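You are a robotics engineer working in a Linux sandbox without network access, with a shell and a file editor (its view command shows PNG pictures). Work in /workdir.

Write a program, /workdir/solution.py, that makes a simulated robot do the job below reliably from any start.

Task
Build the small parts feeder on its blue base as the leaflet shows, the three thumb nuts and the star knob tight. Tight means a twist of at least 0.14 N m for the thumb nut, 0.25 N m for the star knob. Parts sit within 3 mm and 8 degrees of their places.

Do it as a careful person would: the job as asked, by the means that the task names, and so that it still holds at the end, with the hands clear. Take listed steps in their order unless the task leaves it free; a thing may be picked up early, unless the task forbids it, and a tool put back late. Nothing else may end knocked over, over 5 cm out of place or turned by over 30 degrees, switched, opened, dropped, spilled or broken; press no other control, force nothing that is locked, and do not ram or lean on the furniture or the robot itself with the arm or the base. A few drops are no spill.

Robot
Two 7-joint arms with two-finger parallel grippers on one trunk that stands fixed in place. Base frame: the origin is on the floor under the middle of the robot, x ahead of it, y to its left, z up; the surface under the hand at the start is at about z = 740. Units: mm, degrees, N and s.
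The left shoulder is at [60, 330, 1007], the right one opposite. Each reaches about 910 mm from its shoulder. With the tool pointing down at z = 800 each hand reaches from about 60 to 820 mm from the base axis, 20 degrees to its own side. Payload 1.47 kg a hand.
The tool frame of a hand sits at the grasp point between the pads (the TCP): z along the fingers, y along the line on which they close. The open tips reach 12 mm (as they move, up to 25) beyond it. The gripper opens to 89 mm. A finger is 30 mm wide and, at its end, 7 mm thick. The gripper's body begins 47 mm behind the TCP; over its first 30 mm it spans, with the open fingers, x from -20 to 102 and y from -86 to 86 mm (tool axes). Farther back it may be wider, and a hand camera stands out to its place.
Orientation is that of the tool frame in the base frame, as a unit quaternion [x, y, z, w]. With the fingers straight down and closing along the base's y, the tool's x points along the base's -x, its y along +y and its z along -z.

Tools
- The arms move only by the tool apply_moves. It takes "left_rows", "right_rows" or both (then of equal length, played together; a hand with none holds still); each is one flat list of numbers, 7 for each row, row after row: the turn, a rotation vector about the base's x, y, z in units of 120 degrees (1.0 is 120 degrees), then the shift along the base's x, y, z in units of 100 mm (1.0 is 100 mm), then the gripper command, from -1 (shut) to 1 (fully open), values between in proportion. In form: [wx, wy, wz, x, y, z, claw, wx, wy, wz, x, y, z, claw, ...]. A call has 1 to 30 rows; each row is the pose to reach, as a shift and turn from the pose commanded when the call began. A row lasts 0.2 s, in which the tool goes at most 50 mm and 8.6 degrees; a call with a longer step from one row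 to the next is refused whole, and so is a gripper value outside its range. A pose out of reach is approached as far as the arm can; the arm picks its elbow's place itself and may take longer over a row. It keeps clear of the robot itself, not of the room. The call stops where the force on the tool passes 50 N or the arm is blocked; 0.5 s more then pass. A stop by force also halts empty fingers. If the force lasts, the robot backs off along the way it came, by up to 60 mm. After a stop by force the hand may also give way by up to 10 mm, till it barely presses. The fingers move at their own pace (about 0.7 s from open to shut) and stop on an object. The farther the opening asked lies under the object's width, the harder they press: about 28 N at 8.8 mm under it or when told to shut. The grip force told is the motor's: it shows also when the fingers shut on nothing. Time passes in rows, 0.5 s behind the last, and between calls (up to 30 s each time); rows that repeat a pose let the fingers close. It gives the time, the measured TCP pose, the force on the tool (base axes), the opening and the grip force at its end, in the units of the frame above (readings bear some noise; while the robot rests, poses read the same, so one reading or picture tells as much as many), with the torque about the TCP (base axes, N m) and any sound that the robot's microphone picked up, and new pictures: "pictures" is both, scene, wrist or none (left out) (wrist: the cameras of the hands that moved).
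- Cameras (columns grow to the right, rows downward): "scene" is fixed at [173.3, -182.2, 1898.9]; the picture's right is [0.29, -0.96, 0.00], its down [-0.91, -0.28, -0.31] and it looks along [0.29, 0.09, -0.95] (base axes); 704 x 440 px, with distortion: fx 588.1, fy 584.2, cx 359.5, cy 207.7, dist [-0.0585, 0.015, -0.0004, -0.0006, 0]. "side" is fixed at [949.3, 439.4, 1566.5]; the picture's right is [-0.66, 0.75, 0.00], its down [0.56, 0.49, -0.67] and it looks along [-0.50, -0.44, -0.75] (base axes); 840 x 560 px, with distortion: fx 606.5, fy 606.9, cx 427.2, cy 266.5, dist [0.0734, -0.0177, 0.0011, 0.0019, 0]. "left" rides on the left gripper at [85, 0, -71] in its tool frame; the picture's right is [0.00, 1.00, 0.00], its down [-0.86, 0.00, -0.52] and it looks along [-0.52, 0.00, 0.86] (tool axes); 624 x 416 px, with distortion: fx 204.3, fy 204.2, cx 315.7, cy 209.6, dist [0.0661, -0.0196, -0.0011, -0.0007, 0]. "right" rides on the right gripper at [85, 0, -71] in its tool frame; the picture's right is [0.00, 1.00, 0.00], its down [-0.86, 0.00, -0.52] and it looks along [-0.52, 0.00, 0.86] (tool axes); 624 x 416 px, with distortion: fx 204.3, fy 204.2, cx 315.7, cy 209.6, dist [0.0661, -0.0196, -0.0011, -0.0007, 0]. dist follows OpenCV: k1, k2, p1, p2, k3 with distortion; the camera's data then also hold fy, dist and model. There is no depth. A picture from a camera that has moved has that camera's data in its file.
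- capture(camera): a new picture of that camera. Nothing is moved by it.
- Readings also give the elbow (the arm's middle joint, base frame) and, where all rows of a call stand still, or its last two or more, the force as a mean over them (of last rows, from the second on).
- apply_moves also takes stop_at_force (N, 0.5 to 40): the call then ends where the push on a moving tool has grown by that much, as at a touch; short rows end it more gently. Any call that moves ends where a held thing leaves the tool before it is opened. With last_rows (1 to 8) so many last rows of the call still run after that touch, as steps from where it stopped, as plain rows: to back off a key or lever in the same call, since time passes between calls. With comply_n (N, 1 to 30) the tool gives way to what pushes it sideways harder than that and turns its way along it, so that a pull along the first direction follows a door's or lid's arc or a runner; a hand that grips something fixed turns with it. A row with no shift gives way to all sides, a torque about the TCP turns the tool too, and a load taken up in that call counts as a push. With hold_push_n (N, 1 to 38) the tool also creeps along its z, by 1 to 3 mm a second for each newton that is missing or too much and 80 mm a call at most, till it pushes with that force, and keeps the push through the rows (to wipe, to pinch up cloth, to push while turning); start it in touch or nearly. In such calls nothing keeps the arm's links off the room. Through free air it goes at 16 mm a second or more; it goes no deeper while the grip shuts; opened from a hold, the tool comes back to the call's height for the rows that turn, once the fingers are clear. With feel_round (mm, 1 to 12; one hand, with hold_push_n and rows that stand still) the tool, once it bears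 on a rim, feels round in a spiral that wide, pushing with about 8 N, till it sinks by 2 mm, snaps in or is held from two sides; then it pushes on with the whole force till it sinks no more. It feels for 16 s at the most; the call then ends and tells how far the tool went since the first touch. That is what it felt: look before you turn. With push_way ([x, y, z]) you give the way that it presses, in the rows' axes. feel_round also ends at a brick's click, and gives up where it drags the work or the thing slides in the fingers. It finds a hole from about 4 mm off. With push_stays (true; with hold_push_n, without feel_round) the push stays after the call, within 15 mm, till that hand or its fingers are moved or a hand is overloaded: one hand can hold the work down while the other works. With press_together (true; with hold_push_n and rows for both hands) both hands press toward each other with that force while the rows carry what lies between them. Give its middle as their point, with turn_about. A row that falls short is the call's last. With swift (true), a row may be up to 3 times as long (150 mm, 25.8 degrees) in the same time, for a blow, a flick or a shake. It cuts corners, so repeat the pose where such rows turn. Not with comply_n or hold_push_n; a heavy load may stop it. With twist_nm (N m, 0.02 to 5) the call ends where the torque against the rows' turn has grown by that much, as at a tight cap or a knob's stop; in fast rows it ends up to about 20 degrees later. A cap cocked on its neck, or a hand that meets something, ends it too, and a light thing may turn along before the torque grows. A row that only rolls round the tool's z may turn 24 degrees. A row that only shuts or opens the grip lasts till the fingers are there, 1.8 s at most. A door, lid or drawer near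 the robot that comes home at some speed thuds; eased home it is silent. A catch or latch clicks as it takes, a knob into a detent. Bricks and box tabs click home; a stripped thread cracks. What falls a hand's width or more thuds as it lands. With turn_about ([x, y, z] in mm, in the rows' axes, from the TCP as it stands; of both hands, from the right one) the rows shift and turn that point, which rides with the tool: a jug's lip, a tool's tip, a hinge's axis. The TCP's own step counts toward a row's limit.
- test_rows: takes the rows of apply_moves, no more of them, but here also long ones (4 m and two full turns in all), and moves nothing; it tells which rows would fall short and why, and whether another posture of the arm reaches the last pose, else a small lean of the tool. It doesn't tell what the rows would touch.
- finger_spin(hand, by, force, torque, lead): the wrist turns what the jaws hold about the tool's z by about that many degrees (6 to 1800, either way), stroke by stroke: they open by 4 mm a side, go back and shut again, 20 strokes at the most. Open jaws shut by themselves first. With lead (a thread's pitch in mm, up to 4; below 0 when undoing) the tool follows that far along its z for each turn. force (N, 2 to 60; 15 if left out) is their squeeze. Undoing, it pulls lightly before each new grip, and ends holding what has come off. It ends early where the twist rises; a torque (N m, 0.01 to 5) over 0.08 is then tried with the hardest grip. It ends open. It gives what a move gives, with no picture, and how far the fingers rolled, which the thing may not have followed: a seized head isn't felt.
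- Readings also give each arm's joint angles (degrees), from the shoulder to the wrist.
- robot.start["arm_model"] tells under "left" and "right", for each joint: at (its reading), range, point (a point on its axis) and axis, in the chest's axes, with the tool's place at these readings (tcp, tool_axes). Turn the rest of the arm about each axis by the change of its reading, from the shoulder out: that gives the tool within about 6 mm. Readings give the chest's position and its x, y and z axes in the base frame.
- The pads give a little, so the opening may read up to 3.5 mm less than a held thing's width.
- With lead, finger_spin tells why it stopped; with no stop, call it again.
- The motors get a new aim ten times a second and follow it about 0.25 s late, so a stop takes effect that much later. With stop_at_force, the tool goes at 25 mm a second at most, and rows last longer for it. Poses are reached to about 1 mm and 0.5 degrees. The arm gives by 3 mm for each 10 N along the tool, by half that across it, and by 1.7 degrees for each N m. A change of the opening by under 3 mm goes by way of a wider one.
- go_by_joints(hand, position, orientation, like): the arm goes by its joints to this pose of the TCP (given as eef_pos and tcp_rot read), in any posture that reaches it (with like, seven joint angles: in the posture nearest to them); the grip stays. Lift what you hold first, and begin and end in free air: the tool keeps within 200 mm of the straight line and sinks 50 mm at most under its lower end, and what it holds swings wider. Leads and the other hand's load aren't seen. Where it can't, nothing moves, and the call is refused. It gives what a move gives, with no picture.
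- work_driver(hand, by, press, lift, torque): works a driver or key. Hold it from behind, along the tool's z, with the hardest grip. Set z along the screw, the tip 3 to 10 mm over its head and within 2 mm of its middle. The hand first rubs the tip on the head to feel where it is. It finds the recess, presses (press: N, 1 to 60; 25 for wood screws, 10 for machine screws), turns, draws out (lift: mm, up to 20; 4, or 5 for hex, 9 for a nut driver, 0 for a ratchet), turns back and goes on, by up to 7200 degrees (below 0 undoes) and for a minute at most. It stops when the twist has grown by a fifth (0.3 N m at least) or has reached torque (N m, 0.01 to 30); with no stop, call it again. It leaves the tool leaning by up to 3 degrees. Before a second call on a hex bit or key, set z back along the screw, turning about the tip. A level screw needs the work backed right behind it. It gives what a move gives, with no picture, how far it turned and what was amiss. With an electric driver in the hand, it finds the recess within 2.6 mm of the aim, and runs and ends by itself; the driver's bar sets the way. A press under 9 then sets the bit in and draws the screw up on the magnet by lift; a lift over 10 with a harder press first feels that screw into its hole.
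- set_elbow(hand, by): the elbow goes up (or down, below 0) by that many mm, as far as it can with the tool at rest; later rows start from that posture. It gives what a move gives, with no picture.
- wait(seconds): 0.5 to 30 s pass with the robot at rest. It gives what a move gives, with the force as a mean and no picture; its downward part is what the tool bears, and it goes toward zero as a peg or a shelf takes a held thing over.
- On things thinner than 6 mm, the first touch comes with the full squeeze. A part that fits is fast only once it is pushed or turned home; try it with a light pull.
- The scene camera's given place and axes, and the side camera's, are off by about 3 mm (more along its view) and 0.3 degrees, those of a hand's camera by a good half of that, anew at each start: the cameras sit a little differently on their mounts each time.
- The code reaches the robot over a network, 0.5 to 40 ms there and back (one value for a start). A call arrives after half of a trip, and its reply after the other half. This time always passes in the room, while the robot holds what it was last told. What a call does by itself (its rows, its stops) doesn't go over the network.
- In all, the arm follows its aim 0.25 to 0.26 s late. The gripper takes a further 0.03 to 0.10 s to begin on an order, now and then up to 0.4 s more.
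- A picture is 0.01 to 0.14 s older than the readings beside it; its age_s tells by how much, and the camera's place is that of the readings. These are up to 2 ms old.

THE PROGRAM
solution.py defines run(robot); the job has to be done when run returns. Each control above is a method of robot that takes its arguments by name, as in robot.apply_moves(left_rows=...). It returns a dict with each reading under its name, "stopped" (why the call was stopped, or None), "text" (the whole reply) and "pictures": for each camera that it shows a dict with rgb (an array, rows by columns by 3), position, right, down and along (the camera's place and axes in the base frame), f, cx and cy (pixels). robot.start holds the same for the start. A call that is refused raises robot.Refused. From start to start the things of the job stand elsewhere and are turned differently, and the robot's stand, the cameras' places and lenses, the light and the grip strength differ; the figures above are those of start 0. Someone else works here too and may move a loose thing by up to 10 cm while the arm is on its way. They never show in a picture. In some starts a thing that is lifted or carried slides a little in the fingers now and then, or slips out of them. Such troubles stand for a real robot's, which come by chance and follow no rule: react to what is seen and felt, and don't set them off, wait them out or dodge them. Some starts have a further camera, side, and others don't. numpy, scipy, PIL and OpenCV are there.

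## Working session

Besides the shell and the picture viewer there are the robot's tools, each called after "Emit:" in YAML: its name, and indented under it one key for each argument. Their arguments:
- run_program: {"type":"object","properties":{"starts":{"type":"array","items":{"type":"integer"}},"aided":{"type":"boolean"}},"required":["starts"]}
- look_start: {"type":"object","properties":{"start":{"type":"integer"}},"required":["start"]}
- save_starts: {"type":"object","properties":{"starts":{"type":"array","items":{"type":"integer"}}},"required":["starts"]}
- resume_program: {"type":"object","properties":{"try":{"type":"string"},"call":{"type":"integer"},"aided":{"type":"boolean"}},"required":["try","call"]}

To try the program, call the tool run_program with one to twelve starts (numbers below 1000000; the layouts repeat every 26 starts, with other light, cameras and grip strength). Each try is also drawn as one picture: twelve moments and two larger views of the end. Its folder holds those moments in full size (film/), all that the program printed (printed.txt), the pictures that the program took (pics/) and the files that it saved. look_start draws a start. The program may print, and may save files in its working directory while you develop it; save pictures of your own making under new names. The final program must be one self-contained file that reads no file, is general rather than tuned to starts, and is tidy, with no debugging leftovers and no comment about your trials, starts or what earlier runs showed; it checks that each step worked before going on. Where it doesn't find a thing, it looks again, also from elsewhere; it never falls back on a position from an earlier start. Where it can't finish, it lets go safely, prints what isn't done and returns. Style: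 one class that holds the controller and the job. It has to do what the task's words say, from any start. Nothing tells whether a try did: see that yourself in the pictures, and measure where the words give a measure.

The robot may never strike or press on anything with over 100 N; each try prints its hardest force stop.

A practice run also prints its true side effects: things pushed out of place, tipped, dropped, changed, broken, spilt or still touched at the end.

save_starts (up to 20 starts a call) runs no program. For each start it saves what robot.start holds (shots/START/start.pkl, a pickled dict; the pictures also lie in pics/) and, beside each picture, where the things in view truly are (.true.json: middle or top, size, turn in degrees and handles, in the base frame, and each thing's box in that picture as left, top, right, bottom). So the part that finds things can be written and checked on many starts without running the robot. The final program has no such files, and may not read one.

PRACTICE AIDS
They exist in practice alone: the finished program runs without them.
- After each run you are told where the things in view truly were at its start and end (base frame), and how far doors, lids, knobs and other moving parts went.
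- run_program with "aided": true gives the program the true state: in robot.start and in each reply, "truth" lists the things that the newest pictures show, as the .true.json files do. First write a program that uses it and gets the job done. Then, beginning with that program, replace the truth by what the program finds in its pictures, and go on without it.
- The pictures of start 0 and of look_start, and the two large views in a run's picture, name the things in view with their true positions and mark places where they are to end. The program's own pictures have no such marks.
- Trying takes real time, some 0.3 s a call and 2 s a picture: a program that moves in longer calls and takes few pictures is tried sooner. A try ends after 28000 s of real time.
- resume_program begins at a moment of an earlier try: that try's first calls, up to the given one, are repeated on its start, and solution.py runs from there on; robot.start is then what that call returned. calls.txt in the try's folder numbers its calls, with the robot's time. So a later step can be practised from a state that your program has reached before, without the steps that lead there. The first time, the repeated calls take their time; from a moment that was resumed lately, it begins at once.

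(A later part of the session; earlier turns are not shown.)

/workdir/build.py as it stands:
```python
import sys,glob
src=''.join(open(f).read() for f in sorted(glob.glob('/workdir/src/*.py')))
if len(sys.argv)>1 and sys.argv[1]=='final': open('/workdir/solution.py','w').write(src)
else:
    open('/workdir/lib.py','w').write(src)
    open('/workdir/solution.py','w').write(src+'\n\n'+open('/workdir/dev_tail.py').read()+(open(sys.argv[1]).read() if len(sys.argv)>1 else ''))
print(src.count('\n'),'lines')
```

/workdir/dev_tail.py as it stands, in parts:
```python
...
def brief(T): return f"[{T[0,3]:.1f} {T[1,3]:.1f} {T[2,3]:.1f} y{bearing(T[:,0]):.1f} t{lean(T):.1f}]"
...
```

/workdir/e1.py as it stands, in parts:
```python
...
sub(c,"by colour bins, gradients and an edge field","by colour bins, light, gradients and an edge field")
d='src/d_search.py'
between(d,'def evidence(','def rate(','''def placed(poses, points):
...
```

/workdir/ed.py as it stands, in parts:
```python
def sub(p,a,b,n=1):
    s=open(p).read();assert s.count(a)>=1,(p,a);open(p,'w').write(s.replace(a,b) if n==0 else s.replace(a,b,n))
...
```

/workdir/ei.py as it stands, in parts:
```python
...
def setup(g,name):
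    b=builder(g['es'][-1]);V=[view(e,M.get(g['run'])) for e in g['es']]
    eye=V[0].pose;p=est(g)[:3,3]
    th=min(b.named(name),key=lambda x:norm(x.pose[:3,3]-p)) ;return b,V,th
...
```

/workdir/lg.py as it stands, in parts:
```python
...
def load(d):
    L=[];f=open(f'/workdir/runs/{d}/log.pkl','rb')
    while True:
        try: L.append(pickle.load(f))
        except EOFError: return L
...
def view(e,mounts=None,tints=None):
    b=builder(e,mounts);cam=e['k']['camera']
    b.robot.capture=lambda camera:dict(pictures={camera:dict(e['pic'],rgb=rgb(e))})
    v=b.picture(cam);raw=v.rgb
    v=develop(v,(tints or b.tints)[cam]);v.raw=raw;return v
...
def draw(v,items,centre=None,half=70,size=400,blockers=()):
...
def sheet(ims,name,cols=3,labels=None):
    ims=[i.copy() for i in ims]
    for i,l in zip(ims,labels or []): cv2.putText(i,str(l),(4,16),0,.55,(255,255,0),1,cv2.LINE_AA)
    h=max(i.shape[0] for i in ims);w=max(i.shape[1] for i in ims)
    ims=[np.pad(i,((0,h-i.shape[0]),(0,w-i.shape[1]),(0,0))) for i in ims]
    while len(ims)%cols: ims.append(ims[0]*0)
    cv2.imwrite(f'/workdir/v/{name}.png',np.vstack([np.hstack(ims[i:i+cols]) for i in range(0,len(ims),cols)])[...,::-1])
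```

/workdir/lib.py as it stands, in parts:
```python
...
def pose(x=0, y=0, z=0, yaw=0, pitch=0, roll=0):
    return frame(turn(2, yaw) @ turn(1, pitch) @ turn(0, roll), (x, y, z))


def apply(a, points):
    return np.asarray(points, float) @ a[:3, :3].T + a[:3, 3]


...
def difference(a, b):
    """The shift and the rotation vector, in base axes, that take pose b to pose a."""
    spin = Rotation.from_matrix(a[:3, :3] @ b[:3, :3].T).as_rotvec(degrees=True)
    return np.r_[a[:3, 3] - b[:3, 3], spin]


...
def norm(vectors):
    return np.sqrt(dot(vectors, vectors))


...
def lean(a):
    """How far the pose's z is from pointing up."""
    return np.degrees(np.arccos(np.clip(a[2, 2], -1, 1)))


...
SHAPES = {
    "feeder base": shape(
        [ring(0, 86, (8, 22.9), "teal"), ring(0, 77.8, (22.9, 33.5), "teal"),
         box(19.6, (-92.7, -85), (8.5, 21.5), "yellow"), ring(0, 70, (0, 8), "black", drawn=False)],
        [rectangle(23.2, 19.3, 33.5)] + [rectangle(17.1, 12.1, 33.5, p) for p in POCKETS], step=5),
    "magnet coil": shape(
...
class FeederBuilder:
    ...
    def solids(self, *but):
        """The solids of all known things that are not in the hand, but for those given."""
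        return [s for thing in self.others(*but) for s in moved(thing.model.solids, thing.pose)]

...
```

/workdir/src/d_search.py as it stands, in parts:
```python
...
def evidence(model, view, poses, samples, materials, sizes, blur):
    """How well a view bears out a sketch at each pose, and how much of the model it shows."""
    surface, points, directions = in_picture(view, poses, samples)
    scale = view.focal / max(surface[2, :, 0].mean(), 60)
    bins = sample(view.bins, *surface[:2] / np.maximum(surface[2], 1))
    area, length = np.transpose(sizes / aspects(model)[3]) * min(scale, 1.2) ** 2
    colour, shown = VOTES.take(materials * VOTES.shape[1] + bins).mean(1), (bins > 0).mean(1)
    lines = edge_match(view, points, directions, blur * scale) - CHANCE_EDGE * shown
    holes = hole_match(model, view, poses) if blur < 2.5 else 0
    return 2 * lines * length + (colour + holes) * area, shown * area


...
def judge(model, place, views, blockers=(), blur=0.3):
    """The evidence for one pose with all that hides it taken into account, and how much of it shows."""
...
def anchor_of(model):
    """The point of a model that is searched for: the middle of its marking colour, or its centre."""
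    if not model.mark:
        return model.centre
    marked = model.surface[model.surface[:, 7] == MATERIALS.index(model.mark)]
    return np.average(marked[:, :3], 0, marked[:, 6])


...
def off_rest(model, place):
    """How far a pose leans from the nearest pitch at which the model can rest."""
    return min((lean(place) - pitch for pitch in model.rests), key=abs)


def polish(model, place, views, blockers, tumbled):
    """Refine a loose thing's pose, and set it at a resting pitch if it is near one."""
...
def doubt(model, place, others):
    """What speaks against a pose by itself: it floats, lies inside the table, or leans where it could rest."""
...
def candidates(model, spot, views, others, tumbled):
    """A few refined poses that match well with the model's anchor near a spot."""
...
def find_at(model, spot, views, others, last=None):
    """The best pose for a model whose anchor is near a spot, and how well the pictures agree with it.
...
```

```bash
cd /workdir && cat src/o_plan.py src/p_work.py
```

```text
    # ------------------------------------------------------------ planning

    def effort(self, hand, tool, grip, cloud):
        """What it costs a hand to work at a pose, and how wide it may open there; None if it cannot."""
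        tips = lowest_tip(tool, grip.width)
        joints = posture(hand, tool) if lowest_corner(tool) > TABLE + 6 and tips > TABLE + 0.45 else None
        ready = tool @ pose(z=-BACK_OFF)
        if joints is None or posture(hand, ready) is None or posture(hand, raised(ready, 70)) is None:
            return None
        arm = arm_balls(skeleton(hand, joints)[0])
        if (np.minimum(cloud.query(arm[:, :3])[0], arm[:, 2] - TABLE) - arm[:, 3]).min() < 5:
            return None
        balls = hand_balls(OPEN)
        if least_gap(np.vstack([np.c_[apply(tool, balls[:, :3]), balls[:, 3]], arm[-5:]]), TRUNK) < 10:
            return None
        cost = strain(joints) / 2 + 1 / (0.5 + tips - TABLE) + 5 * sum(
            name == hand and norm(difference(tool, place)) < 20 for name, place in self.failures)
        points, options = apply(inverse(tool), cloud.data[norm(cloud.data - apply(tool, (0, 0, -90))) < 200]), []
        back = np.array([0, 0, BACK_OFF])
        passed = np.vstack([points + way for way in (0, back / 2, back, back - 25 * tool[2, :3], back - 60 * tool[2, :3])])
        shut = finger_room(grip.width, points)
        for gap in (7, 4, 2.5) if shut > 0.4 else ():
            room = min(shut, finger_room(grip.width + 2 * gap, passed))
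            if room > 0.4:
                options.append((cost + 4 / (0.5 + room) + 4 / gap, grip.width + 2 * gap))
            if room > min(3, shut - 0.1):
                break
        return Record(cost=min(options)[0], opening=min(options)[1], joints=joints, tool=tool) if options else None

    def pickups(self, thing, grip, cloud):
        """The ways to take a thing by a grip, one for each hand that can."""
        tool, own = thing.pose @ grip.pose, apply(inverse(grip.pose), thing.model.cloud)
        for hand in HANDS if workable(tool) else ():
            take = self.effort(hand, tool, grip, cloud)
            if take and finger_room(take.opening, np.vstack([own, own + (0, 0, BACK_OFF)])) > 0.5:
                cost = grip.cost + take.cost + 6 * abs(tool[2, 1]) + 0.7 * (hand != self.hand)
                yield Record(hand=hand, grip=grip, take=take, cost=cost)

    def plan_fit(self, thing, seat, *but):
        """The best way to take a thing straight to its seat, or None."""
        cloud, known, best = self.cloud(thing, *but), {}, None
        short = 0 if PARTS[thing.name].thread else PARTS[thing.name].short
        for grip in sorted((grip for grip in PARTS[thing.name].grips if grip.fits), key=lambda grip: grip.cost):
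            if best and grip.cost > best.grip.cost and grip.cost + 4 > best.cost:
                break
            for move, place in itertools.product(self.pickups(thing, grip, cloud), alike(thing.model, seat)):
                tool = raised(place, short) @ grip.pose
                key = (move.hand, *tool.round(1).ravel())
                if key not in known:
                    known[key] = self.effort(move.hand, tool, grip, cloud)
                best = cheaper(best, move, known[key], place, True)
        return best

    def free_spots(self, thing, cloud, hand):
        """Bare places on the table for a hand to put a thing, in reach of the hand nearest to the base; and their costs."""
        grid = grid_over(self.area + np.outer((1, -1), (1, 1)) * (35 + thing.model.radius / 2), 10, TABLE).reshape(-1, 3)
        room = cKDTree(cloud.data[:, :2]).query(grid[:, :2])[0] - 0.9 * thing.model.radius
        builder = min(HANDS, key=lambda name: norm(SHOULDER[name] - self.base.pose[:3, 3]))
        own, other = (norm((grid - SHOULDER[name])[:, :2]) for name in (hand, builder))
        costs = 120 / np.maximum(room, 1) + (norm(grid - thing.pose[:3, 3]) + norm(grid - self.base.pose[:3, 3])) / 400
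        costs += np.maximum(own - 680, 0) / 30 + np.maximum(other - 620, 0) / 30
        usable = np.flatnonzero((room > 12) & (np.minimum(own, other) > 230) & (own < 830) & (other < 690))
        spots = []
        for index in usable[np.argsort(costs[usable])]:
            if len(spots) < 14 and all(norm(grid[index] - spot) > 60 for spot, _ in spots):
                spots.append((grid[index], costs[index]))
        return spots

    def releases(self, thing, as_it_lies):
        """Grips with poses over the origin in which they can let a thing go, and their costs, the cheapest
        first. These leave it upright or nearer to that, or else as it lies now."""
        now, flat, found = lean(thing.pose), flattened(thing.pose), []
        for grip in (grip for grip in PARTS[thing.name].grips if workable(thing.pose @ grip.pose)):
            turns = [(pose(pitch=tilt * sign) @ pose(yaw=-grip.yaw), tilt % 90 / 10 + 20 * (tilt > 45))
                     for tilt in PARTS[thing.name].leans for sign in (1, -1) if tilt == 0 < sign or 0 < tilt < now - 40]
            for place, cost in [(flat, 0)] if as_it_lies else turns:
                tool = place @ grip.pose
                if workable(tool):
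                    rest = 0.5 - lowest(thing.model, place)
                    height = max(rest, 1.5 - lowest_tip(tool, grip.width), 7 - lowest_corner(tool))
                    cost += (height - rest) / 1.5 + 2 * (2 + tool[2, 2] + (thing.pose @ grip.pose)[2, 2])
                    found += [(cost, grip, raised(place, height))] * int(height < rest + 6)
        return sorted(found, key=lambda release: release[0] + release[1].cost)

    def plan_rest(self, thing, *but):
        """The best way to put a thing on a free spot, or None. If it cannot be raised from
        where it lies, it is moved and turned so that it can."""
        cloud, best = self.cloud(thing, *but), None
        spots = {hand: self.free_spots(thing, cloud, hand) for hand in HANDS}

        @functools.cache
        def leads_on(x, y, yaw):
            there = new_thing(thing.name, pose(x, y, yaw=yaw) @ flattened(thing.pose), 0)
            there.pose = raised(there.pose, TABLE - lowest(thing.model, there.pose))
            return any(move.cost < 12 for _, grip, _ in self.releases(there, False) for move in self.pickups(there, grip, cloud))

        for as_it_lies in (False, True)[:1 + int(lean(thing.pose) > 9)]:
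            for cost, grip, place in [] if best else self.releases(thing, as_it_lies):
                if best and cost + grip.cost + 8 > best.cost:
                    break
                for move in self.pickups(thing, grip, cloud):
                    for (spot, toll), yaw in itertools.product(spots[move.hand], ROUND):
                        promising = best is None or cost + move.cost + toll + 2.5 < best.cost
                        if promising and (not as_it_lies or leads_on(*spot[:2], yaw)):
                            goal = pose(*spot, yaw=yaw) @ place
                            best = cheaper(best, move, self.effort(move.hand, goal @ grip.pose, grip, cloud), goal, False, cost + toll)
        return best

    # ------------------------------------------------------------ handling

    def pick(self, thing, move):
        """Take a thing and lift it clear. True if it is in the hand."""
        self.use(move.hand)
        tool = move.take.tool
        ready = tool @ pose(z=-BACK_OFF)
        if not self.travel(self.hover_over(ready)):
            return False
        quality, shown = self.match(thing, [self.snap()])
        if shown > 0.3 and quality < 0.15:
            return False
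        self.claw[self.hand] = move.take.opening
        self.glide(raised(ready, 10))
        arrived = self.glide(ready, 5, stop_at_force=8)
        if arrived:
            self.settle(ready, 1.2)
            if self.shift(tool[:3, 2] * BACK_OFF, 5, stop_at_force=8):
                self.settle(tool, 0.8)
            arrived = norm(self.tool()[:3, 3] - tool[:3, 3]) < 2.5
        if arrived:
            slide = apply(inverse(self.tool()), apply(thing.pose, move.grip.point)) - apply(inverse(move.grip.pose), move.grip.point)
            self.set_claw(0)
        if not (arrived and self.holding(move.grip)):
            self.withdraw(move.take.opening)
            return False
        self.held, thing.grip, thing.grasp = thing, move.grip, shifted(inverse(move.grip.pose), slide * (1, 0, 1))
        self.shift((0, 0, 12), 4, stop_at_force=25)
        self.rise()
        return True

    def withdraw(self, opening):
        """Open the hand and draw it back into free air."""
        if self.held:
            self.held.pose, self.held = self.tool() @ self.held.grasp, None
        self.set_claw(opening)
        self.shift(-self.tool()[:3, 2] * BACK_OFF, 8)
        self.rise()

    def carry_over(self, goal, height):
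        """Bring the held thing to a height above a pose. True if there was a way."""
        tool = raised(goal @ inverse(self.held.grasp), height)
        if not self.travel(self.hover_over(raised(tool, -15))):
            return False
        self.sight()
        tool = raised(goal @ inverse(self.held.grasp), height)
        self.glide(raised(tool, 12))
        self.glide(tool, 5, stop_at_force=4)
        return True

    def sight(self):
        """Correct the held thing's pose in the hand by a new view. Gives the view."""
        thing, view = self.held, self.snap()
        pivot, sag = frame(thing.grip.pose[:3, :3], thing.grip.point), 3 if thing.grip.width < 5 else 0.3
        place = refine(thing.model, self.tool() @ thing.grasp, [view], (4, 3, 2, 1.5, 1, 0.7),
                       (1.5, 0.3, 0.3, sag, 1, 0.3), view.covers[:8], pivot=pivot)
        thing.grasp = inverse(self.tool()) @ place
        return view

    def set_down(self, goal, opening):
        """Put the held thing on the table or a holder. True if there was a way."""
        if not self.carry_over(goal, 8):
            return False
        self.swing_to(raised(goal @ inverse(self.held.grasp), 8), self.joints())
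        self.shift((0, 0, -8.5), 2, stop_at_force=4)
        self.withdraw(opening)
        return True

    def rub(self, radius):
        """Slide the held part about under a light push, out along a spiral and back, so that it drops into its seat."""
        share = np.arange(1, 31) / 30
        size, angle = radius * np.minimum(1.3 * np.sin(np.pi * share), 1), 7 * np.pi * share
        start = self.aim[self.hand] @ self.held.grasp
        path = [start @ pose(r * np.cos(a), r * np.sin(a), yaw=r / 2 * np.sin(1.6 * a)) for r, a in zip(size, angle)]
        self.send([place @ inverse(self.held.grasp) for place in path], hold_push_n=4, push_way=[0, 0, -1])

    def insert(self, goal, carrier):
        """Bring the held part down into its seat. True if it went in."""
        thing, part = self.held, PARTS[self.held.name]
        seat, clear = inverse(carrier.pose) @ goal, part.entry + 3
        if not self.carry_over(goal, clear + 2):
            return False

        def gap():
            return (self.tool() @ thing.grasp)[2, 3] - goal[2, 3] - part.short

        for radius in (1.3, 1.8, 2.3, 3, 1.8, 4):
            views, load = [self.sight()], moved(thing.model.solids, self.tool() @ thing.grasp)
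            self.track(carrier, views, *load)
            if carrier is self.base and len(self.feeder()) < 5 and self.gone(carrier, views, *load):
                carrier.lost = True
                return False
            self.swing_to(raised(carrier.pose @ seat @ inverse(thing.grasp), clear), self.joints())
            self.shift((0, 0, part.short - clear - 1.5), 2, stop_at_force=3)
            for _ in range(3):
                before = gap()
                if before > 1.5:
                    self.rub(radius)
                if gap() > before - 1:
                    break
            if gap() < 1.5:
                break
            self.shift((0, 0, clear + 3 - gap() - part.short), 4)
        else:
            return False
        if part.push:
            self.stay(4, hold_push_n=part.push, push_way=[0, 0, -1])
            self.shift((0, 0, 0.3 * part.push))
        return True

    def tighten(self, lead, tight):
        """Run the nut or knob between the fingers down its thread. True once it bears the twist."""
        self.held.pose, self.held = self.tool() @ self.held.grasp, None
        for _ in range(7):
            why = self.note(self.robot.finger_spin(hand=self.hand, by=1800, force=15, torque=1.45 * tight, lead=lead))["stopped"] or ""
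            self.aim[self.hand] = self.tool()
            slip = re.search(r"about ([0-9.]+) N m", why)
            if "rose to the torque" in why or slip and float(slip[1]) > 1.1 * tight:
                return True
        return False

    def seated(self, thing, step):
        """Whether a thing's pose is that of a step's seat; if so it is noted as built in."""
        seat = self.named(step.carrier)[0].pose @ step.seat
        off = difference(thing.pose, nearest_alike(thing.model, seat, thing.pose))
        if norm(off[:2]) < 2.2 and abs(off[2]) < 2 and norm(off[3:5]) < 1 + 60 / thing.model.radius and abs(off[5]) < 6:
            thing.pose, thing.step = shifted(seat @ pose(yaw=off[5]), (*off[:2], 0)), step
        return thing.step is not None

    def verify(self, steps, things):
        """Look whether parts sit in the seats of their steps."""
        views = self.look_at(things[0], 2) if len(things) == 1 else self.look_at(self.base, 3)
        self.track(self.named(steps[0].carrier)[0], views)
        for step, thing in zip(steps, things):
            leeway = (3, 3, 3, 3, 3, 5 if thing.model.period else 0.01)
            thing.pose, thing.step = refine(thing.model, thing.pose, views, (4, 3, 2, 1.5, 1, 0.7), leeway, self.solids(thing)), None
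            thing.quality = self.match(thing, views)[0]
            if thing.quality < 0.5 * PARTS[thing.name].sure or not self.seated(thing, step):
                self.locate(thing)
                self.seated(thing, step)

    # ------------------------------------------------------------ the job

    def loose(self):
        return [thing for thing in self.things[1:] if thing.name in PARTS and thing.step is None]

    def on_feeder(self, thing):
        return norm(apply(inverse(self.base.pose), apply(thing.pose, thing.model.cloud))[:, :2]).min() < 84

    def choose(self, step):
        """The thing to handle next for a step, the part itself or what is in its way; its seat, if it
        is to go there; and the move for it. None if nothing can be gripped."""
        seat = self.named(step.carrier)[0].pose @ step.seat
        parts = sorted((thing for thing in self.loose() if thing.name == step.name),
                       key=lambda thing: (not self.on_feeder(thing), lean(thing.pose) > 9, norm(thing.pose[:3, 3] - seat[:3, 3])))
        intruders = [thing for thing in self.loose() if self.on_feeder(thing) and thing is not parts[0]]
        options = [(thing, None) for thing in intruders] + [(thing, seat) for thing in parts]
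        for thing, goal in options:
            if move := self.plan(thing, goal):
                return thing, goal, move
        for thing, goal in options:
            for other in sorted(self.loose(), key=lambda other: norm(other.pose[:3, 3] - thing.pose[:3, 3]))[1:4]:
                if move := self.plan(thing, goal, other) and self.plan(other, None):
                    return other, None, move
        for thing, _ in options:
            thing.lost = True
        return None

    def plan(self, thing, goal, *but):
        """A move that takes a thing to its seat if there is one; else to a better place on the table, or None."""
        return goal is not None and self.plan_fit(thing, goal, *but) or self.plan_rest(thing, *but)

    def lost(self):
        return [thing for thing in [self.base] + self.loose() if thing.lost]

    def advance(self, step):
        """Make one move toward a step of the leaflet."""
        while self.lost():
            self.use(self.nearest_hand(self.lost()[0].pose))
            self.locate(self.lost()[0])
        if step.name == "drive plate":
            springs = self.named("spring pack")
            self.verify([spring.step for spring in springs], springs)
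        if step is not self.open_steps()[0] or not (choice := self.choose(step)):
            return
        thing, goal, move = choice
        self.use(move.hand)
        self.locate(thing)
        if self.lost() or not (move := self.plan(thing, goal)):
            return
        origin, thread = thing.pose, PARTS[thing.name].thread
        if not self.pick(thing, move):
            self.failures.append((move.hand, move.take.tool))
        elif move.fits and self.insert(move.goal, self.named(step.carrier)[0]):
            tight = not thread or self.tighten(**thread)
            self.withdraw(move.leave.opening)
            thing.pose = move.goal
            self.verify([step], [thing])
            if thing.step and not tight:
                raise RuntimeError(f"the {thing.name} does not come tight")
        elif move.fits or not self.set_down(move.goal, move.leave.opening):
            self.failures.append((move.hand, move.leave.tool))
            self.rise()
            if not self.set_down(origin, move.take.opening):
                raise RuntimeError(f"there is no free way for the {thing.name}")

    def open_steps(self):
        return [step for step in STEPS if not any(thing.step is step for thing in self.things)]

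    def build(self):
        tries = []
        try:
            self.survey()
            while steps := self.open_steps():
                tries.append(steps[0])
                if sum(step is steps[0] for step in tries) > 12:
                    raise RuntimeError(f"the {steps[0].name} would not go in")
                try:
                    self.advance(steps[0])
                except InterruptedError:
                    self.withdraw(self.opening() + 14)
        except (RuntimeError, self.robot.Refused) as trouble:
            print(f"Stopped: {trouble}. Not done: {', '.join(step.name for step in self.open_steps())}.")
            self.let_go()
        self.travel(PARK[self.hand])

    def let_go(self):
        """Lower what is in the hand until something bears it, and leave it there."""
        thing, self.held = self.held, None
        if thing:
            self.shift((0, 0, TABLE - lowest(thing.model, self.tool() @ thing.grasp)), 4, stop_at_force=4)
            self.withdraw(self.opening() + 14)


def run(robot):
    FeederBuilder(robot).build()
```

```bash
cd /workdir && cat lg.py ei.py x12.py dev_tail.py && sed -n 1,60p ba.py && cat x8.py | head -30
```

```text
from lib import *
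import pickle,sys,os,time
np.set_printoptions(suppress=True,precision=2,linewidth=200)
def brief(T): return f"[{T[0,3]:.1f} {T[1,3]:.1f} {T[2,3]:.1f} y{bearing(T[:,0]):.1f} t{lean(T):.1f}]"
def load(d):
    L=[];f=open(f'/workdir/runs/{d}/log.pkl','rb')
    while True:
        try: L.append(pickle.load(f))
        except EOFError: return L
def rgb(e): return cv2.imdecode(e['pic']['png'],1)
class R:
    Refused=KeyError
def builder(e,mounts=None):
    st=e['state'];r=R();r.start=dict(st['reading'],pictures={c:0 for c in st['mounts']})
    b=FeederBuilder(r)
    for k,v in st.items():
        if k not in('things','held','reading'): setattr(b,k,v)
    if mounts: b.mounts=mounts
    b.things=[Record(**t,model=SHAPES[t['name']]) for t in st['things']]
    for t in b.things:
        if getattr(t,'step',None) is not None: t.step=STEPS[t.step]
    b.base=b.things[0] if b.things else None;b.held=None if st['held'] is None else b.things[st['held']]
    return b
def view(e,mounts=None,tints=None):
    b=builder(e,mounts);cam=e['k']['camera']
    b.robot.capture=lambda camera:dict(pictures={camera:dict(e['pic'],rgb=rgb(e))})
    v=b.picture(cam);raw=v.rgb
    v=develop(v,(tints or b.tints)[cam]);v.raw=raw;return v
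def caps(L,a=0,b=10**9): return [i for i,e in enumerate(L) if e['n']=='capture' and a<=i<b]
def draw(v,items,centre=None,half=70,size=400,blockers=()):
    H,W=v.free.shape
    if centre is None: x0,y0,k=0,0,size/H;out=cv2.resize(v.raw,None,fx=k,fy=k,interpolation=cv2.INTER_CUBIC)
    else:
        c,r,d=project(v,np.array([centre],float));h=half*v.focal/d[0];x0,y0,k=c[0]-h,r[0]-h,size/2/h
        out=cv2.warpAffine(v.raw,np.array([[k,0,-k*(x0-.5)-.5],[0,k,-k*(y0-.5)-.5]]),(size,size),flags=cv2.INTER_CUBIC)
    for (m,P),col in zip(items,[(255,0,0),(0,255,0),(255,0,255),(0,255,255),(255,255,0)]*9):
        E=seen_edges(m,apply(inverse(P),v.pose[:3,3]),blockers,P)
        c,r,_=project(v,apply(P,E[:,:3]))
        for x,y in zip(c,r): cv2.circle(out,(int(((x-x0+.5)*k-.5)*16),int(((y-y0+.5)*k-.5)*16)),14,col,-1,cv2.LINE_AA,4)
    return out
def sheet(ims,name,cols=3,labels=None):
    ims=[i.copy() for i in ims]
    for i,l in zip(ims,labels or []): cv2.putText(i,str(l),(4,16),0,.55,(255,255,0),1,cv2.LINE_AA)
    h=max(i.shape[0] for i in ims);w=max(i.shape[1] for i in ims)
    ims=[np.pad(i,((0,h-i.shape[0]),(0,w-i.shape[1]),(0,0))) for i in ims]
    while len(ims)%cols: ims.append(ims[0]*0)
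    cv2.imwrite(f'/workdir/v/{name}.png',np.vstack([np.hstack(ims[i:i+cols]) for i in range(0,len(ims),cols)])[...,::-1])
# evaluate close inspection on logged groups: ei.py name [indices]
from ba import *
M=pickle.load(open('v/mounts.pkl','rb'))
def setup(g,name):
    b=builder(g['es'][-1]);V=[view(e,M.get(g['run'])) for e in g['es']]
    eye=V[0].pose;p=est(g)[:3,3]
    th=min(b.named(name),key=lambda x:norm(x.pose[:3,3]-p)) ;return b,V,th
def error(name,P,t):
    m=SHAPES[name];c=apply(P,m.centre)-t['centre'];dy=0
    yaw=t['yaw']+180*(name in LUGS)
    if t['tilt']<20 and m.period: dy=(bearing(P[:,0])-yaw+m.period/2)%m.period-m.period/2
    return c,lean(P)-t['tilt'],dy
if __name__=='__main__':
  for name in sys.argv[1].split(','):
    name=next(n for n in SHAPES if n.endswith(name));m=SHAPES[name]
    G=pickle.load(open(f'v/close_{name.split()[1]}.pkl','rb'));good=[];c0=time.process_time();Q=[]
    for k,g in enumerate(G):
        if len(sys.argv)>2 and str(k) not in sys.argv[2:]: continue
        if name in('spring pack','magnet coil') and 'start19' in g['run'] and k%6 and len(sys.argv)==2: continue
        b,V,th=setup(g,name)
        if th.pose[2,3]>800 and name=='thumb nut' and 'start4' in g['run']: continue
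        P,q=find_at(m,apply(th.pose,anchor_of(m)),V,b.solids(th),th.pose)
        T=[t for e in g['es'] for t in e['r'].get('truth') or [] if t['name'].endswith(name)]
        t=min(T,key=lambda t:norm(apply(P,m.centre)-t['centre']));c,dt,dy=error(name,P,t)
        if norm(c)>2.5 or abs(dt)>4 or abs(dy)>3 or len(sys.argv)>2: print('  ',k,g['run'][4:],f'q{q:.2f}',brief(P),c.round(1),'truth t',t['tilt'],'y',t['yaw'],'from',round(norm(apply(th.pose,m.centre)-t['centre'])))
        else: good.append([*c,dt,dy]);Q.append(q)
    if good: print(name,len(good),'mean',np.mean(good,0),'sd',np.std(good,0),'q',np.percentile(Q,[0,10,50]),f'{(time.process_time()-c0)/len(G):.1f}s')
from lg import *
# slides: offset of held thing (truth) in the tool frame over time
for run in sys.argv[1:]:
    L=load(run);prev=None
    for i,e in enumerate(L):
        r=e['r']
        if e['n']=='capture':
            st=e['state'];continue
        h=e['k'].get('hand') or list(e['k'])[0][:-5]
        if r[h+'_grip_force']<15 or r[h+'_opening']<1: prev=None;continue
        T=frame(Rotation.from_quat(r[h+'_tcp_rot']).as_matrix(),r[h+'_eef_pos'])
        tr=[t for t in r.get('truth') or [] if t['name'] not in('feeder base','leaflet')]
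        if prev is None:
            t=min(tr,key=lambda t:norm(T[:3,3]-t['centre'])-max(t['size'])/2*(r[h+'_opening']<8));name=t['name']
        c=[t for t in tr if t['name']==name]
        if not c: continue
        t=min(c,key=lambda t:norm(T[:3,3]-t['centre']));p=apply(inverse(T),t['centre'])
        if prev is not None and norm(p-prev)>2.6 and 'hold_push_n' not in e['k']: print(run,i,r['t'],name,e['n'][:6],(p-prev).round(1),t['tilt'],r[h+'_opening'],(r['stopped'] or '')[-30:])
        prev=p
# ---- development recorder
import pickle, time, traceback, copy, os
LIMIT = 2300
np.set_printoptions(suppress=True, precision=2, linewidth=200)
LOG = []; TRACE = []; CUR = {}
def say(*a):
    b = CUR.get('b'); t = b.reading['t'] if b else 0
    TRACE.append(f"{t:7.1f} #{len(LOG)} " + ' '.join(str(x) for x in a)); flush()
def flush():
    open('trace.txt', 'w').write('\n'.join(TRACE) + '\n')
def brief(T): return f"[{T[0,3]:.1f} {T[1,3]:.1f} {T[2,3]:.1f} y{bearing(T[:,0]):.1f} t{lean(T):.1f}]"
def state(b):
    return dict(things=[{k: (next((i for i, x in enumerate(STEPS) if x is v), None) if k == 'step' else v) for k, v in vars(t).items() if k != 'model'} for t in b.things], mounts=dict(b.mounts), tints=dict(b.tints), hand=b.hand,
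                held=next((i for i, t in enumerate(b.things) if t is b.held), None), area=b.area, failures=list(b.failures), aim=dict(b.aim), claw=dict(b.claw),
                reading={k: v for k, v in b.reading.items() if k not in ('pictures', 'arm_model', 'truth')})
class Rec:
    def __init__(s, r): s.r = r; s.start = r.start; s.Refused = r.Refused; s.truth = {}
    def __getattr__(s, n):
        def f(**k):
            if CUR['b'].reading['t'] > LIMIT or os.path.exists('/workdir/STOP'): raise KeyError('dev limit')
            try: r = getattr(s.r, n)(**k)
            except s.Refused as e:
                say('REFUSED', n, e); raise
            e = dict(n=n, k=k, r={a: v for a, v in r.items() if a != 'pictures'})
            if n == 'capture':
                p = dict(r['pictures'][k['camera']]); p['png'] = cv2.imencode('.png', p.pop('rgb'))[1]; e['pic'] = p; e['state'] = state(CUR['b'])
                s.last = r.get('truth') or []
            LOG.append(n)
            with open('log.pkl', 'ab') as fh: pickle.dump(e, fh)
            opts = ' '.join(f'{a}={v}' for a, v in k.items() if a in ('stop_at_force', 'hold_push_n', 'comply_n', 'twist_nm'))
            if n != 'capture':
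                b = CUR['b']; h = b.hand; s.now = r.get('truth') or []
                sound = [l for l in r['text'].split('\n') if 'sound' in l or 'heard' in l or 'rolled' in l or 'stops so far' in l]
                if r.get('stopped') or n == 'finger_spin' or 'hold_push_n' in k or 'thud' in r['text'] or 'click' in r['text'] or 'crack' in r['text']:
                    why = re.sub(r'; the commanded.*|in row|the force on the tool|\(.*? hand\)| as was asked', '', str(r.get('stopped') or ''))
                    say('  ', n[:6], opts, r[h + '_eef_pos'], 'F', r[h + '_wrist_force'], 'o', r[h + '_opening'], why, ' '.join(sound), inhand(b, r))
            return r
        return f
def inhand(b, r):
    t = b.held; L = [x for x in r.get('truth') or [] if t and x['name'].endswith(t.name)]
    if not L: return ''
    h = b.hand; P = frame(Rotation.from_quat(r[h + '_tcp_rot']).as_matrix(), r[h + '_eef_pos']) @ t.grasp
    c = apply(P, t.model.centre); x = min(L, key=lambda x: norm(c - x['centre']))
    return f"held d{(c - x['centre']).round(1)} t{lean(P):.0f}/{x['tilt']}"
def vs_truth(t):
    L = [x for x in getattr(CUR['b'].robot, 'last', []) if x['name'].endswith(t.name)]
    if not L: return ''
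    c = apply(t.pose, t.model.centre); x = min(L, key=lambda x: norm(c - x['centre']))
    return f"truth d{(c - x['centre']).round(1)} y{x['yaw']} t{x['tilt']}"
def hook(name, after):
    f = getattr(FeederBuilder, name, None)
    if f is None: return
    def g(self, *a, **k):
        c = time.process_time(); CUR['grasp'] = self.held and self.held.grasp; r = f(self, *a, **k)
        try: m = after(self, r, *a)
        except Exception as e: m = 'HOOK ' + repr(e)
        if m is not None: say(name, m, f'({time.process_time() - c:.1f}s)')
        return r
    setattr(FeederBuilder, name, g)
def mv(m): return 'None' if not m else f"{m.hand} c{m.cost:.1f} w{m.grip.width} take{brief(m.take.tool)} o{m.take.opening:.0f} leave{brief(m.leave.tool)} o{m.leave.opening:.0f} goal{brief(m.goal)}"
hook('spot', lambda b, r, n, *a: n + ' ' + '; '.join(f'q{t.quality:.2f}{brief(t.pose)}' for t in r))
hook('calibrate', lambda b, r, *a: f"{len(r)} views base{brief(b.base.pose)} " + ' '.join(f'{c}{difference(m, np.eye(4)).round(2)}' for c, m in b.mounts.items()))
hook('inspect', lambda b, r, t, *a: f'{t.name} {b.hand} {len(r)}v q{t.quality:.2f}{"LOST" * int(t.lost)}{brief(t.pose)} {vs_truth(t)}')
hook('audit', lambda b, r, *a: ' '.join(t.name for t in b.things if t.lost) or None)
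hook('plan', lambda b, r, t, *a: f'{t.name} {"FIT" if r and r.fits else "REST"} {mv(r)}')
hook('pick', lambda b, r, t, *a: f"{t.name} {r} o{b.opening():.1f} g{b.reading[b.hand + '_grip_force']} F{b.reading[b.hand + '_wrist_force']} {inhand(b, b.reading)}")
hook('sight', lambda b, r, *a: f"{difference(b.held.grasp @ pose(*b.held.grip.point), CUR['grasp'] @ pose(*b.held.grip.point)).round(1)} o{b.opening():.1f} {inhand(b, b.reading)}")
hook('travel', lambda b, r, g, *a: None if r else 'FAILED ' + brief(g))
hook('insert', lambda b, r, g, c: f"{r} at{difference(b.tool() @ b.held.grasp, g).round(1)} {inhand(b, b.reading)}")
hook('lose', lambda b, r, t, *a: t.name + brief(t.pose))
hook('set_down', lambda b, r, *a: str(r))
hook('gone', lambda b, r, t, *a: t.name if r else None)
hook('seated', lambda b, r, t, st: f"{t.name} {r} q{t.quality:.2f} off{CUR['off'].round(1)} {vs_truth(t)}" + ' ====' * r)
_seated = FeederBuilder.seated
def seated(b, t, st):
    CUR['off'] = difference(t.pose, nearest_alike(t.model, b.named(st.carrier)[0].pose @ st.seat, t.pose)); return _seated(b, t, st)
FeederBuilder.seated = seated
def run(robot):
    b = CUR['b'] = FeederBuilder(Rec(robot))
    try: b.build()
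    except Exception: say(traceback.format_exc()); print(traceback.format_exc()[-300:])
    say('END'); flush(); import resource; print('t', b.reading['t'], 'cpu', round(time.process_time()), 'MB', resource.getrusage(0).ru_maxrss // 1024)
# bundle adjustment of a model's dimensions over groups of views
from lg import *
import re
def est(g):
    x,y,z,yaw,t=map(float,re.search(r'\[(\S+) (\S+) (\S+) y(\S+) t(\S+)\]',g['line']).groups());return pose(x,y,z,yaw=yaw)
def truth(g,name):
    T=[t for e in g['es'] for t in e['r'].get('truth') or [] if t['name'].endswith(name)]
    p=est(g)[:3,3];return min(T,key=lambda t:norm(p-t['centre']))
def adjust(make,p0,groups,leeway,rounds=(2,1.5,1,.7,.7,.7),sig=3):
    """groups: list of [pose, views, blockers]"""
    names=list(p0);p=np.array([p0[n] for n in names],float);n=len(p)
    for reach in rounds:
        m=make(**dict(zip(names,p)));D=[]
        for k in range(n):
            for h in(1e-3,-1e-3,1e-5):
                q=p.copy();q[k]+=h;mm=make(**dict(zip(names,q)))
                if mm.edges.shape==m.edges.shape: break
            D.append((mm.edges[:,:3]-m.edges[:,:3])/h if mm.edges.shape==m.edges.shape else 0*m.edges[:,:3])
        D=np.stack(D,-1);m.edges=np.c_[m.edges,np.arange(len(m.edges))]
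        N=np.eye(n)/sig**2;b=-(p-[p0[k] for k in names])/sig**2;res=[]
        class M: pass
        for g in groups:
            m2=Record(**vars(m));m2.edges=m.edges[:,:13]
            g[0]=refine(m2,g[0],g[1],(reach,reach),leeway,g[2]);P=g[0]
            A=np.zeros((n+6,n+6));r=np.zeros(n+6);A[n:,n:]=np.diag(1/np.array(leeway,float)**2)
            for v in g[1]:
                eye=apply(inverse(P),v.pose[:3,3]);E=m.edges;way=eye-E[:,:3]
                E=unhidden(m,E[np.abs(dot(way,E[:,7:10]))<=np.abs(dot(way,E[:,10:13]))],eye,g[2],P)
                if not len(E): continue
                pts=apply(P,E[:,:3]);loc=apply(inverse(v.pose),pts);d=np.maximum(loc[:,2:],20);sc=v.focal/d.mean();px=np.clip(reach*sc,.7,6)
                nrm,miss,w=find_edges(v,pts,E[:,3:6]@P[:3,:3].T,px)
                own=np.c_[nrm,-dot(nrm,loc[:,:2])/d[:,0]]*v.focal/d@v.pose[:3,:3].T@P[:3,:3]
                J=np.c_[np.einsum('ni,nik->nk',own,D[E[:,13].astype(int)]),own,np.radians(np.cross(E[:,:3]-m.centre,own))]
                w=w*np.minimum(E[:,6]*sc/3,1)/(1+(2*miss/px)**2)
                A+=J.T@(J*w[:,None]);r+=J.T@(miss*w);res.append((w.sum(),len(w),(w*miss**2).sum()))
            K=A[:n,n:]@inverse(A[n:,n:]);N+=A[:n,:n]-K@A[n:,:n];b+=r[:n]-K@r[n:]
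        p+=np.linalg.solve(N,b);res=np.sum(res,0)
    sd=np.sqrt(np.diag(inverse(N)))
    print(f'w {res[0]/res[1]:.2f} rms {np.sqrt(res[2]/res[0]):.2f}',' '.join(f'{k}={x:.2f}({s:.2f})' for k,x,s in zip(names,p,sd)))
    return dict(zip(names,p))
def groups(name,limit=14,test=lambda t:t['tilt']==0,yaw=None):
    out=[]
    for g in pickle.load(open(f'v/close_{name.split()[1]}.pkl','rb')):
        if 'LOST' in g['line'] or 'start19' in g['run']: continue
        t=truth(g,name)
        if not test(t) or t['foot_top_z'][0]>760: continue
        P=est(g)
        if norm((apply(P,SHAPES[name].centre)-t['centre'])[:2])>4: continue
        P=pose(*P[:2,3],t['foot_top_z'][0],yaw=bearing(P[:,0]) if yaw is None else t['yaw']+yaw)
        b=builder(g['es'][-1]);near=min((x for x in b.things if x.name==name),key=lambda x:norm(x.pose[:3,3]-P[:3,3]))
        out.append([P,[view(e) for e in g['es']],b.solids(near)])
        if len(out)==limit: break
    return out
LEV=(5,5,.02,.02,.02,5)
from lg import *
import re
def calviews(run):
    L=[];f=open(f'/workdir/runs/{run}/log.pkl','rb')
    m=next(re.search(r'#(\d+) calibrate (\d+) views base\[(\S+) (\S+) (\S+) y(\S+)',l) for l in open(f'runs/{run}/trace.txt') if 'calibrate' in l)
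    while len(L)<int(m[1]): L.append(pickle.load(f))
    c=caps(L)[-int(m[2]):]
    return [view(L[i]) for i in c],builder(L[c[-1]]),pose(*map(float,m.groups()[2:]))
if __name__=='__main__':
    V,b,P=calviews('011_start19')
    sheet([draw(v,[(b.base.model,b.base.pose),(b.base.model,P)],None,size=330) for v in V],'s',4)
    print(brief(b.base.pose),brief(P),[brief(v.pose) for v in V])
```

```bash
cd /workdir && export OMP_NUM_THREADS=1 OPENBLAS_NUM_THREADS=1 && python3 build.py && cat > y1.py <<'E'
from ei import *
name='feeder bowl';m=SHAPES[name];G=pickle.load(open('v/close_bowl.pkl','rb'));ims=[];lab=[]
for k in map(int,sys.argv[1:]):
    g=G[k];b,V,th=setup(g,name)
    P,q=find_at(m,apply(th.pose,anchor_of(m)),V,b.solids(th),th.pose)
    T=[t for e in g['es'] for t in e['r'].get('truth') or [] if t['name'].endswith(name)][0]
    Q=polish(m,pose(*P[:3,3],yaw=T['yaw']),V,b.solids(th),False)
    print(k,g['run'],brief(th.pose),brief(P),brief(Q),judge(m,P,V,b.solids(th)),judge(m,Q,V,b.solids(th)))
    for v in V[:2]: ims.append(draw(v,[(m,P),(m,Q)],P[:3,3]+(0,0,25),150,480));lab.append(k)
sheet(ims,'s',4,lab)
E
python3 y1.py 3 9 26 38
```

```text
1884 lines
3 011_start2 [579.7 -468.3 740.3 y-58.2 t0.2] [580.5 -469.1 740.0 y6.6 t0.1] [580.5 -469.2 740.0 y-58.4 t0.1] [3.55 2.68] [3.01 1.97]
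9 011_start2 [582.5 -468.2 740.0 y-59.4 t0.2] [583.2 -467.4 740.0 y-4.4 t0.0] [583.2 -467.4 740.0 y-59.4 t0.1] [3.53 2.57] [3.5  2.25]
26 011_start12 [490.6 -516.5 740.6 y-23.9 t0.4] [490.6 -516.9 740.2 y108.4 t0.2] [490.6 -516.9 740.2 y-24.0 t0.2] [3.69 3.01] [3.26 2.13]
38 011_start13 [611.5 -368.4 740.3 y-72.4 t0.2] [611.8 -368.1 740.1 y52.5 t0.1] [611.8 -368.1 740.1 y-72.3 t0.1] [3.69 2.72] [3.29 2.14]
```

View /workdir/v/s.png

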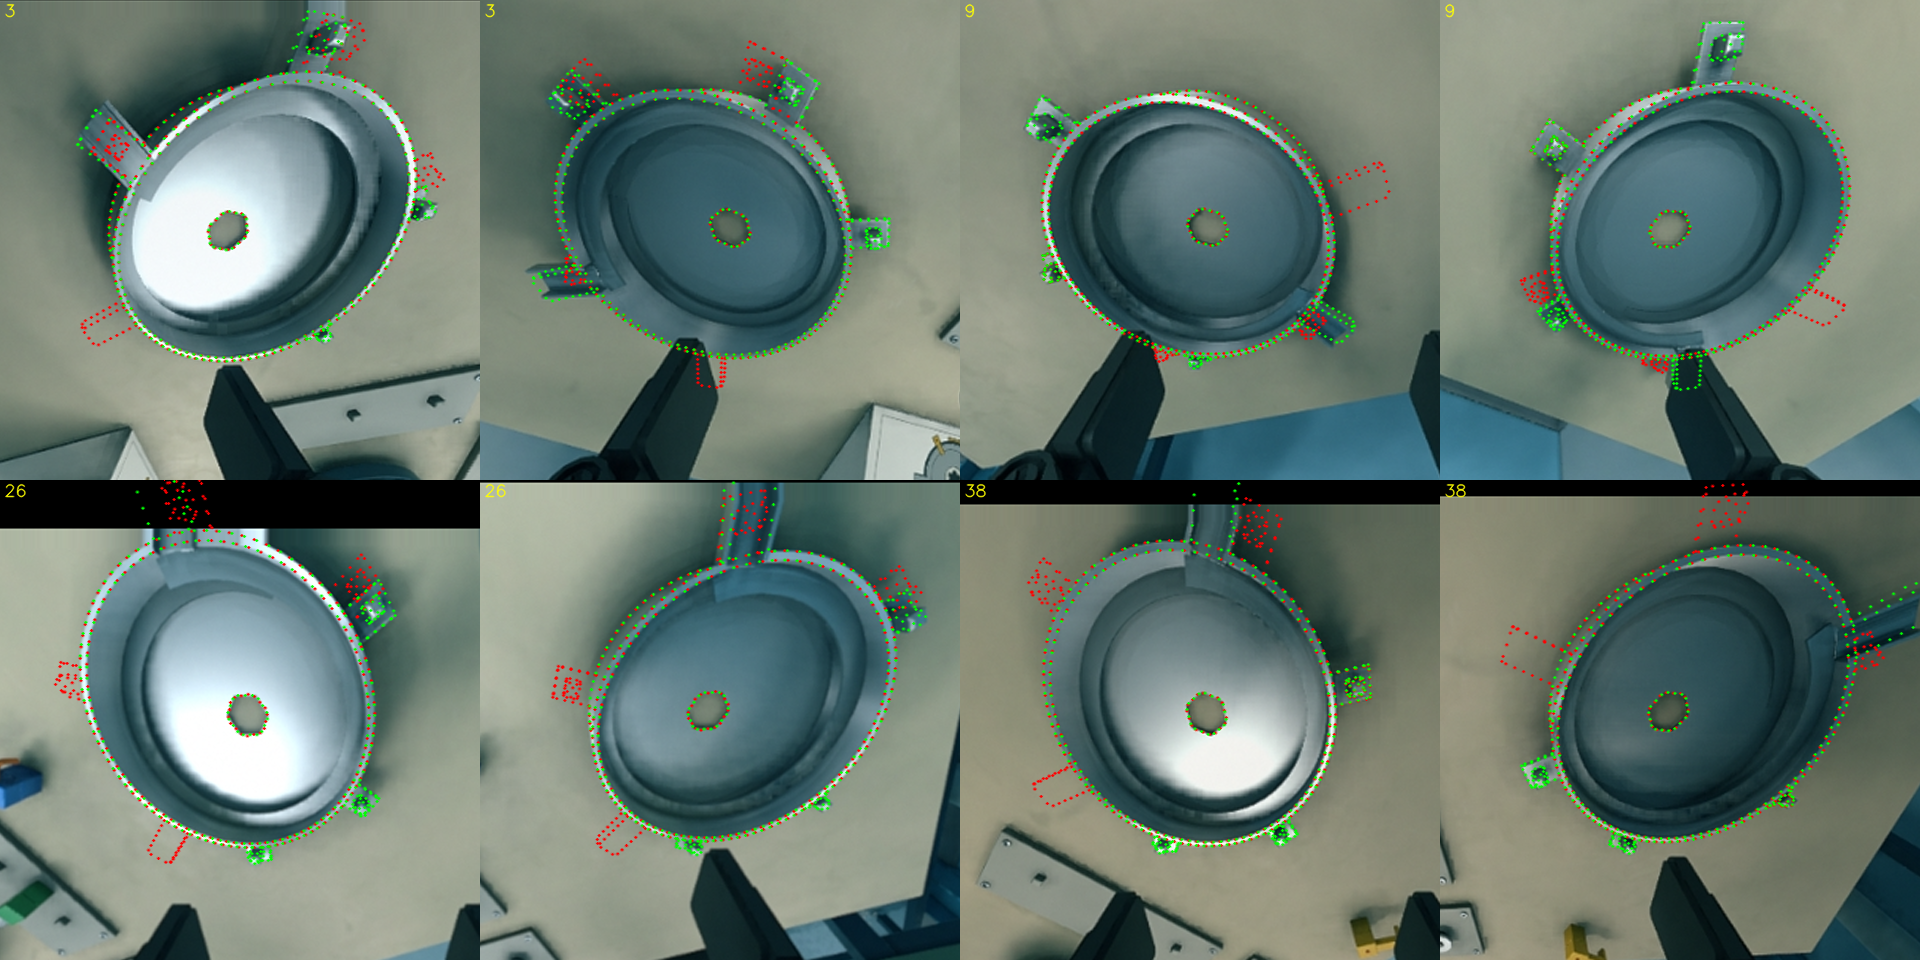

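```bash
cd /workdir && export OMP_NUM_THREADS=1 OPENBLAS_NUM_THREADS=1 && cat ed.py && python3 - <<'E'
from ed import *
sub('src/d_search.py','scale = view.focal / max(surface[2, :, 0].mean(), 60)','scale = view.focal / max(surface[2].mean(), 60)')
E
python3 build.py; (python3 ei.py bowl > o1.txt &  python3 ei.py nut > o2.txt; wait); cat o1.txt o2.txt
```

```text
def sub(p,a,b,n=1):
    s=open(p).read();assert s.count(a)>=1,(p,a);open(p,'w').write(s.replace(a,b) if n==0 else s.replace(a,b,n))
def between(p,a,b,new):
    s=open(p).read();i=s.index(a);j=s.index(b,i) if b else len(s);open(p,'w').write(s[:i]+new+s[j:])
1884 lines
   14 start7 q0.52 [516.6 -23.7 864.4 y-90.0 t6.6] [-1.5  0.2 -6.3] truth t 11 y -88.0 from 42
   15 start7 q0.66 [502.1 -27.0 841.4 y138.5 t0.2] [ -9.3   9.4 -28.5] truth t 11 y -88.0 from 31
   16 start7 q0.70 [502.0 -30.6 840.0 y-88.3 t0.1] [-14.9  -4.5 -29.9] truth t 11 y -88.0 from 29
   17 start7 q0.82 [499.3 -28.0 840.1 y-80.9 t0.1] [  5.8   0.4 -27.9] truth t 12 y -81.0 from 36
   18 start7 q0.77 [502.9 -33.7 840.8 y-149.4 t0.1] [  0.    7.8 -28.2] truth t 9 y -83.0 from 29
   19 start7 q0.73 [501.0 -30.7 847.9 y96.8 t16.5] [  9.6   7.7 -21.2] truth t 9 y -81.0 from 27
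   20 start7 q0.75 [498.4 -34.2 842.2 y-81.5 t0.2] [ -2.1   4.3 -25.7] truth t 11 y -80.0 from 31
   21 start7 q0.75 [501.8 -23.3 865.8 y-79.6 t9.3] [-1.  -0.6 -5.2] truth t 8 y -79.0 from 31
   22 start7 q0.68 [491.9 -33.4 843.5 y76.8 t0.3] [ -2.2   0.2 -24.5] truth t 0 y -86.0 from 26
   23 start7 q0.76 [490.5 -17.7 843.2 y-86.7 t0.3] [ -2.3   8.2 -24.7] truth t 11 y -90.0 from 33
   24 start7 q0.88 [501.4 -22.2 842.2 y-96.6 t0.2] [ -0.2  -6.3 -27.7] truth t 11 y -98.0 from 29
feeder bowl 35 mean [ 0.22 -0.17  0.17  0.14 -0.08] sd [0.37 0.27 0.17 0.1  0.35] q [1.05 1.31 1.38] 2.0s
   7 start0 q-1.03 [608.8 -410.2 749.2 y179.4 t90.0] [-20.8   1.6   1.2] truth t 180 y 99.0 from 32
   10 start0 q0.55 [645.5 -412.1 741.4 y-20.2 t43.0] [-5.7  2.2 -0.2] truth t 0 y 70.0 from 20
   27 start2 q-0.73 [283.8 245.9 760.5 y46.0 t90.0] [ -6.5 -11.4  13.5] truth t 0 y -27.0 from 30
   38 start4 q-0.95 [411.3 97.4 748.2 y7.0 t90.0] [-10.  -60.9 -69.8] truth t 31 y 17.0 from 88
   39 start4 q1.49 [229.5 67.8 756.5 y-10.5 t180.0] [-0.5 -0.2  2.1] truth t 0 y -129.0 from 3
   41 start7 q1.16 [559.2 -31.5 860.4 y84.7 t179.9] [0.2 0.5 5. ] truth t 0 y 91.0 from 3
   46 start7 q-1.18 [312.0 -393.4 766.8 y88.4 t90.0] [-2.2 16.2 19.8] truth t 0 y -81.0 from 30
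   48 start7 q1.45 [473.1 -70.0 860.5 y162.2 t179.9] [0.1 0.  5.1] truth t 0 y -17.0 from 3
   56 start13 q-1.09 [486.0 438.6 752.6 y130.2 t90.0] [ -6.2 -13.5   2.6] truth t 90 y 1.0 from 27
   65 start19 q0.25 [586.8 -89.3 756.2 y-169.9 t90.0] [ 88.4 -18.6   1.2] truth t 0 y 0.0 from 89
   79 start19 q1.27 [492.5 -146.8 766.8 y14.3 t180.0] [0.5 0.2 4.4] truth t 0 y 54.0 from 3
thumb nut 69 mean [0.02 0.06 0.26 0.01 0.  ] sd [0.31 0.36 0.55 0.01 0.  ] q [0.98 1.2  1.59] 1.7s
```

```bash
cd /workdir && export OMP_NUM_THREADS=1 OPENBLAS_NUM_THREADS=1 && cat > y2.py <<'E'
from ei import *
name=next(n for n in SHAPES if n.endswith(sys.argv[1]));m=SHAPES[name];G=pickle.load(open(f'v/close_{sys.argv[1]}.pkl','rb'));ims=[];lab=[]
for k in map(int,sys.argv[2:]):
    g=G[k];b,V,th=setup(g,name);o=b.solids(th);spot=apply(th.pose,anchor_of(m))
    C=candidates(m,spot,V,o,False)+candidates(m,spot,V,o,True)+[polish(m,th.pose,V,o,abs(off_rest(m,th.pose))>2)]
    R=[(judge(m,P,V,o),doubt(m,P,o),P) for P in C];mx=max(r[0][1] for r in R)
    R.sort(key=lambda r:-(r[0][0]-r[1]*mx));print(k,brief(th.pose));seen=[]
    for r in R:
        if all(norm(difference(r[2],s)[:3])>1 or abs(lean(r[2])-lean(s))>3 for s in seen) and len(seen)<3: print('   ',r[0],round(r[1],2),brief(r[2]));seen.append(r[2])
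    for v in V[:3]: ims.append(draw(v,[(m,P) for P in seen[:0]],apply(R[0][2],m.centre),m.radius*1.6,300));lab.append(k)
    for v in V[:3]: ims.append(draw(v,[(m,P) for P in seen[:2]],apply(R[0][2],m.centre),m.radius*1.6,300));lab.append(k)
sheet(ims,'s',6,lab)
E
python3 y2.py nut 39 41 48 79
```

```text
39 [230.2 67.3 756.6 y106.4 t164.8]
    [4.86 2.9 ] 0.03 [229.5 67.8 756.5 y-10.5 t180.0]
    [4.76 2.84] 0.0 [230.0 67.6 739.8 y-10.5 t0.0]
    [4.98 2.93] 0.09 [229.8 67.7 757.7 y175.5 t180.0]
41 [559.4 -32.0 843.1 y150.9 t1.8]
    [5.43 4.38] 0.0 [559.2 -31.5 860.4 y84.7 t179.9]
    [4.98 4.23] 0.0 [559.1 -31.5 841.5 y-56.9 t0.0]
    [5.83 4.49] 0.25 [558.2 -30.8 859.1 y168.5 t168.7]
48 [474.4 -70.2 843.1 y120.4 t2.8]
    [7.03 4.54] 0.0 [473.1 -70.0 860.5 y162.2 t179.9]
    [6.12 4.32] 0.0 [473.1 -70.0 841.5 y0.3 t0.1]
    [3.22 4.16] 0.0 [477.6 -75.2 845.1 y134.2 t43.0]
79 [488.6 -145.0 763.8 y140.8 t172.6]
    [4.33 3.09] 0.0 [492.5 -146.8 766.8 y14.3 t180.0]
    [4.29 2.99] 0.0 [492.5 -146.8 748.3 y-152.5 t0.0]
    [4.52 2.84] 0.25 [493.1 -144.3 749.4 y-81.9 t10.2]
```

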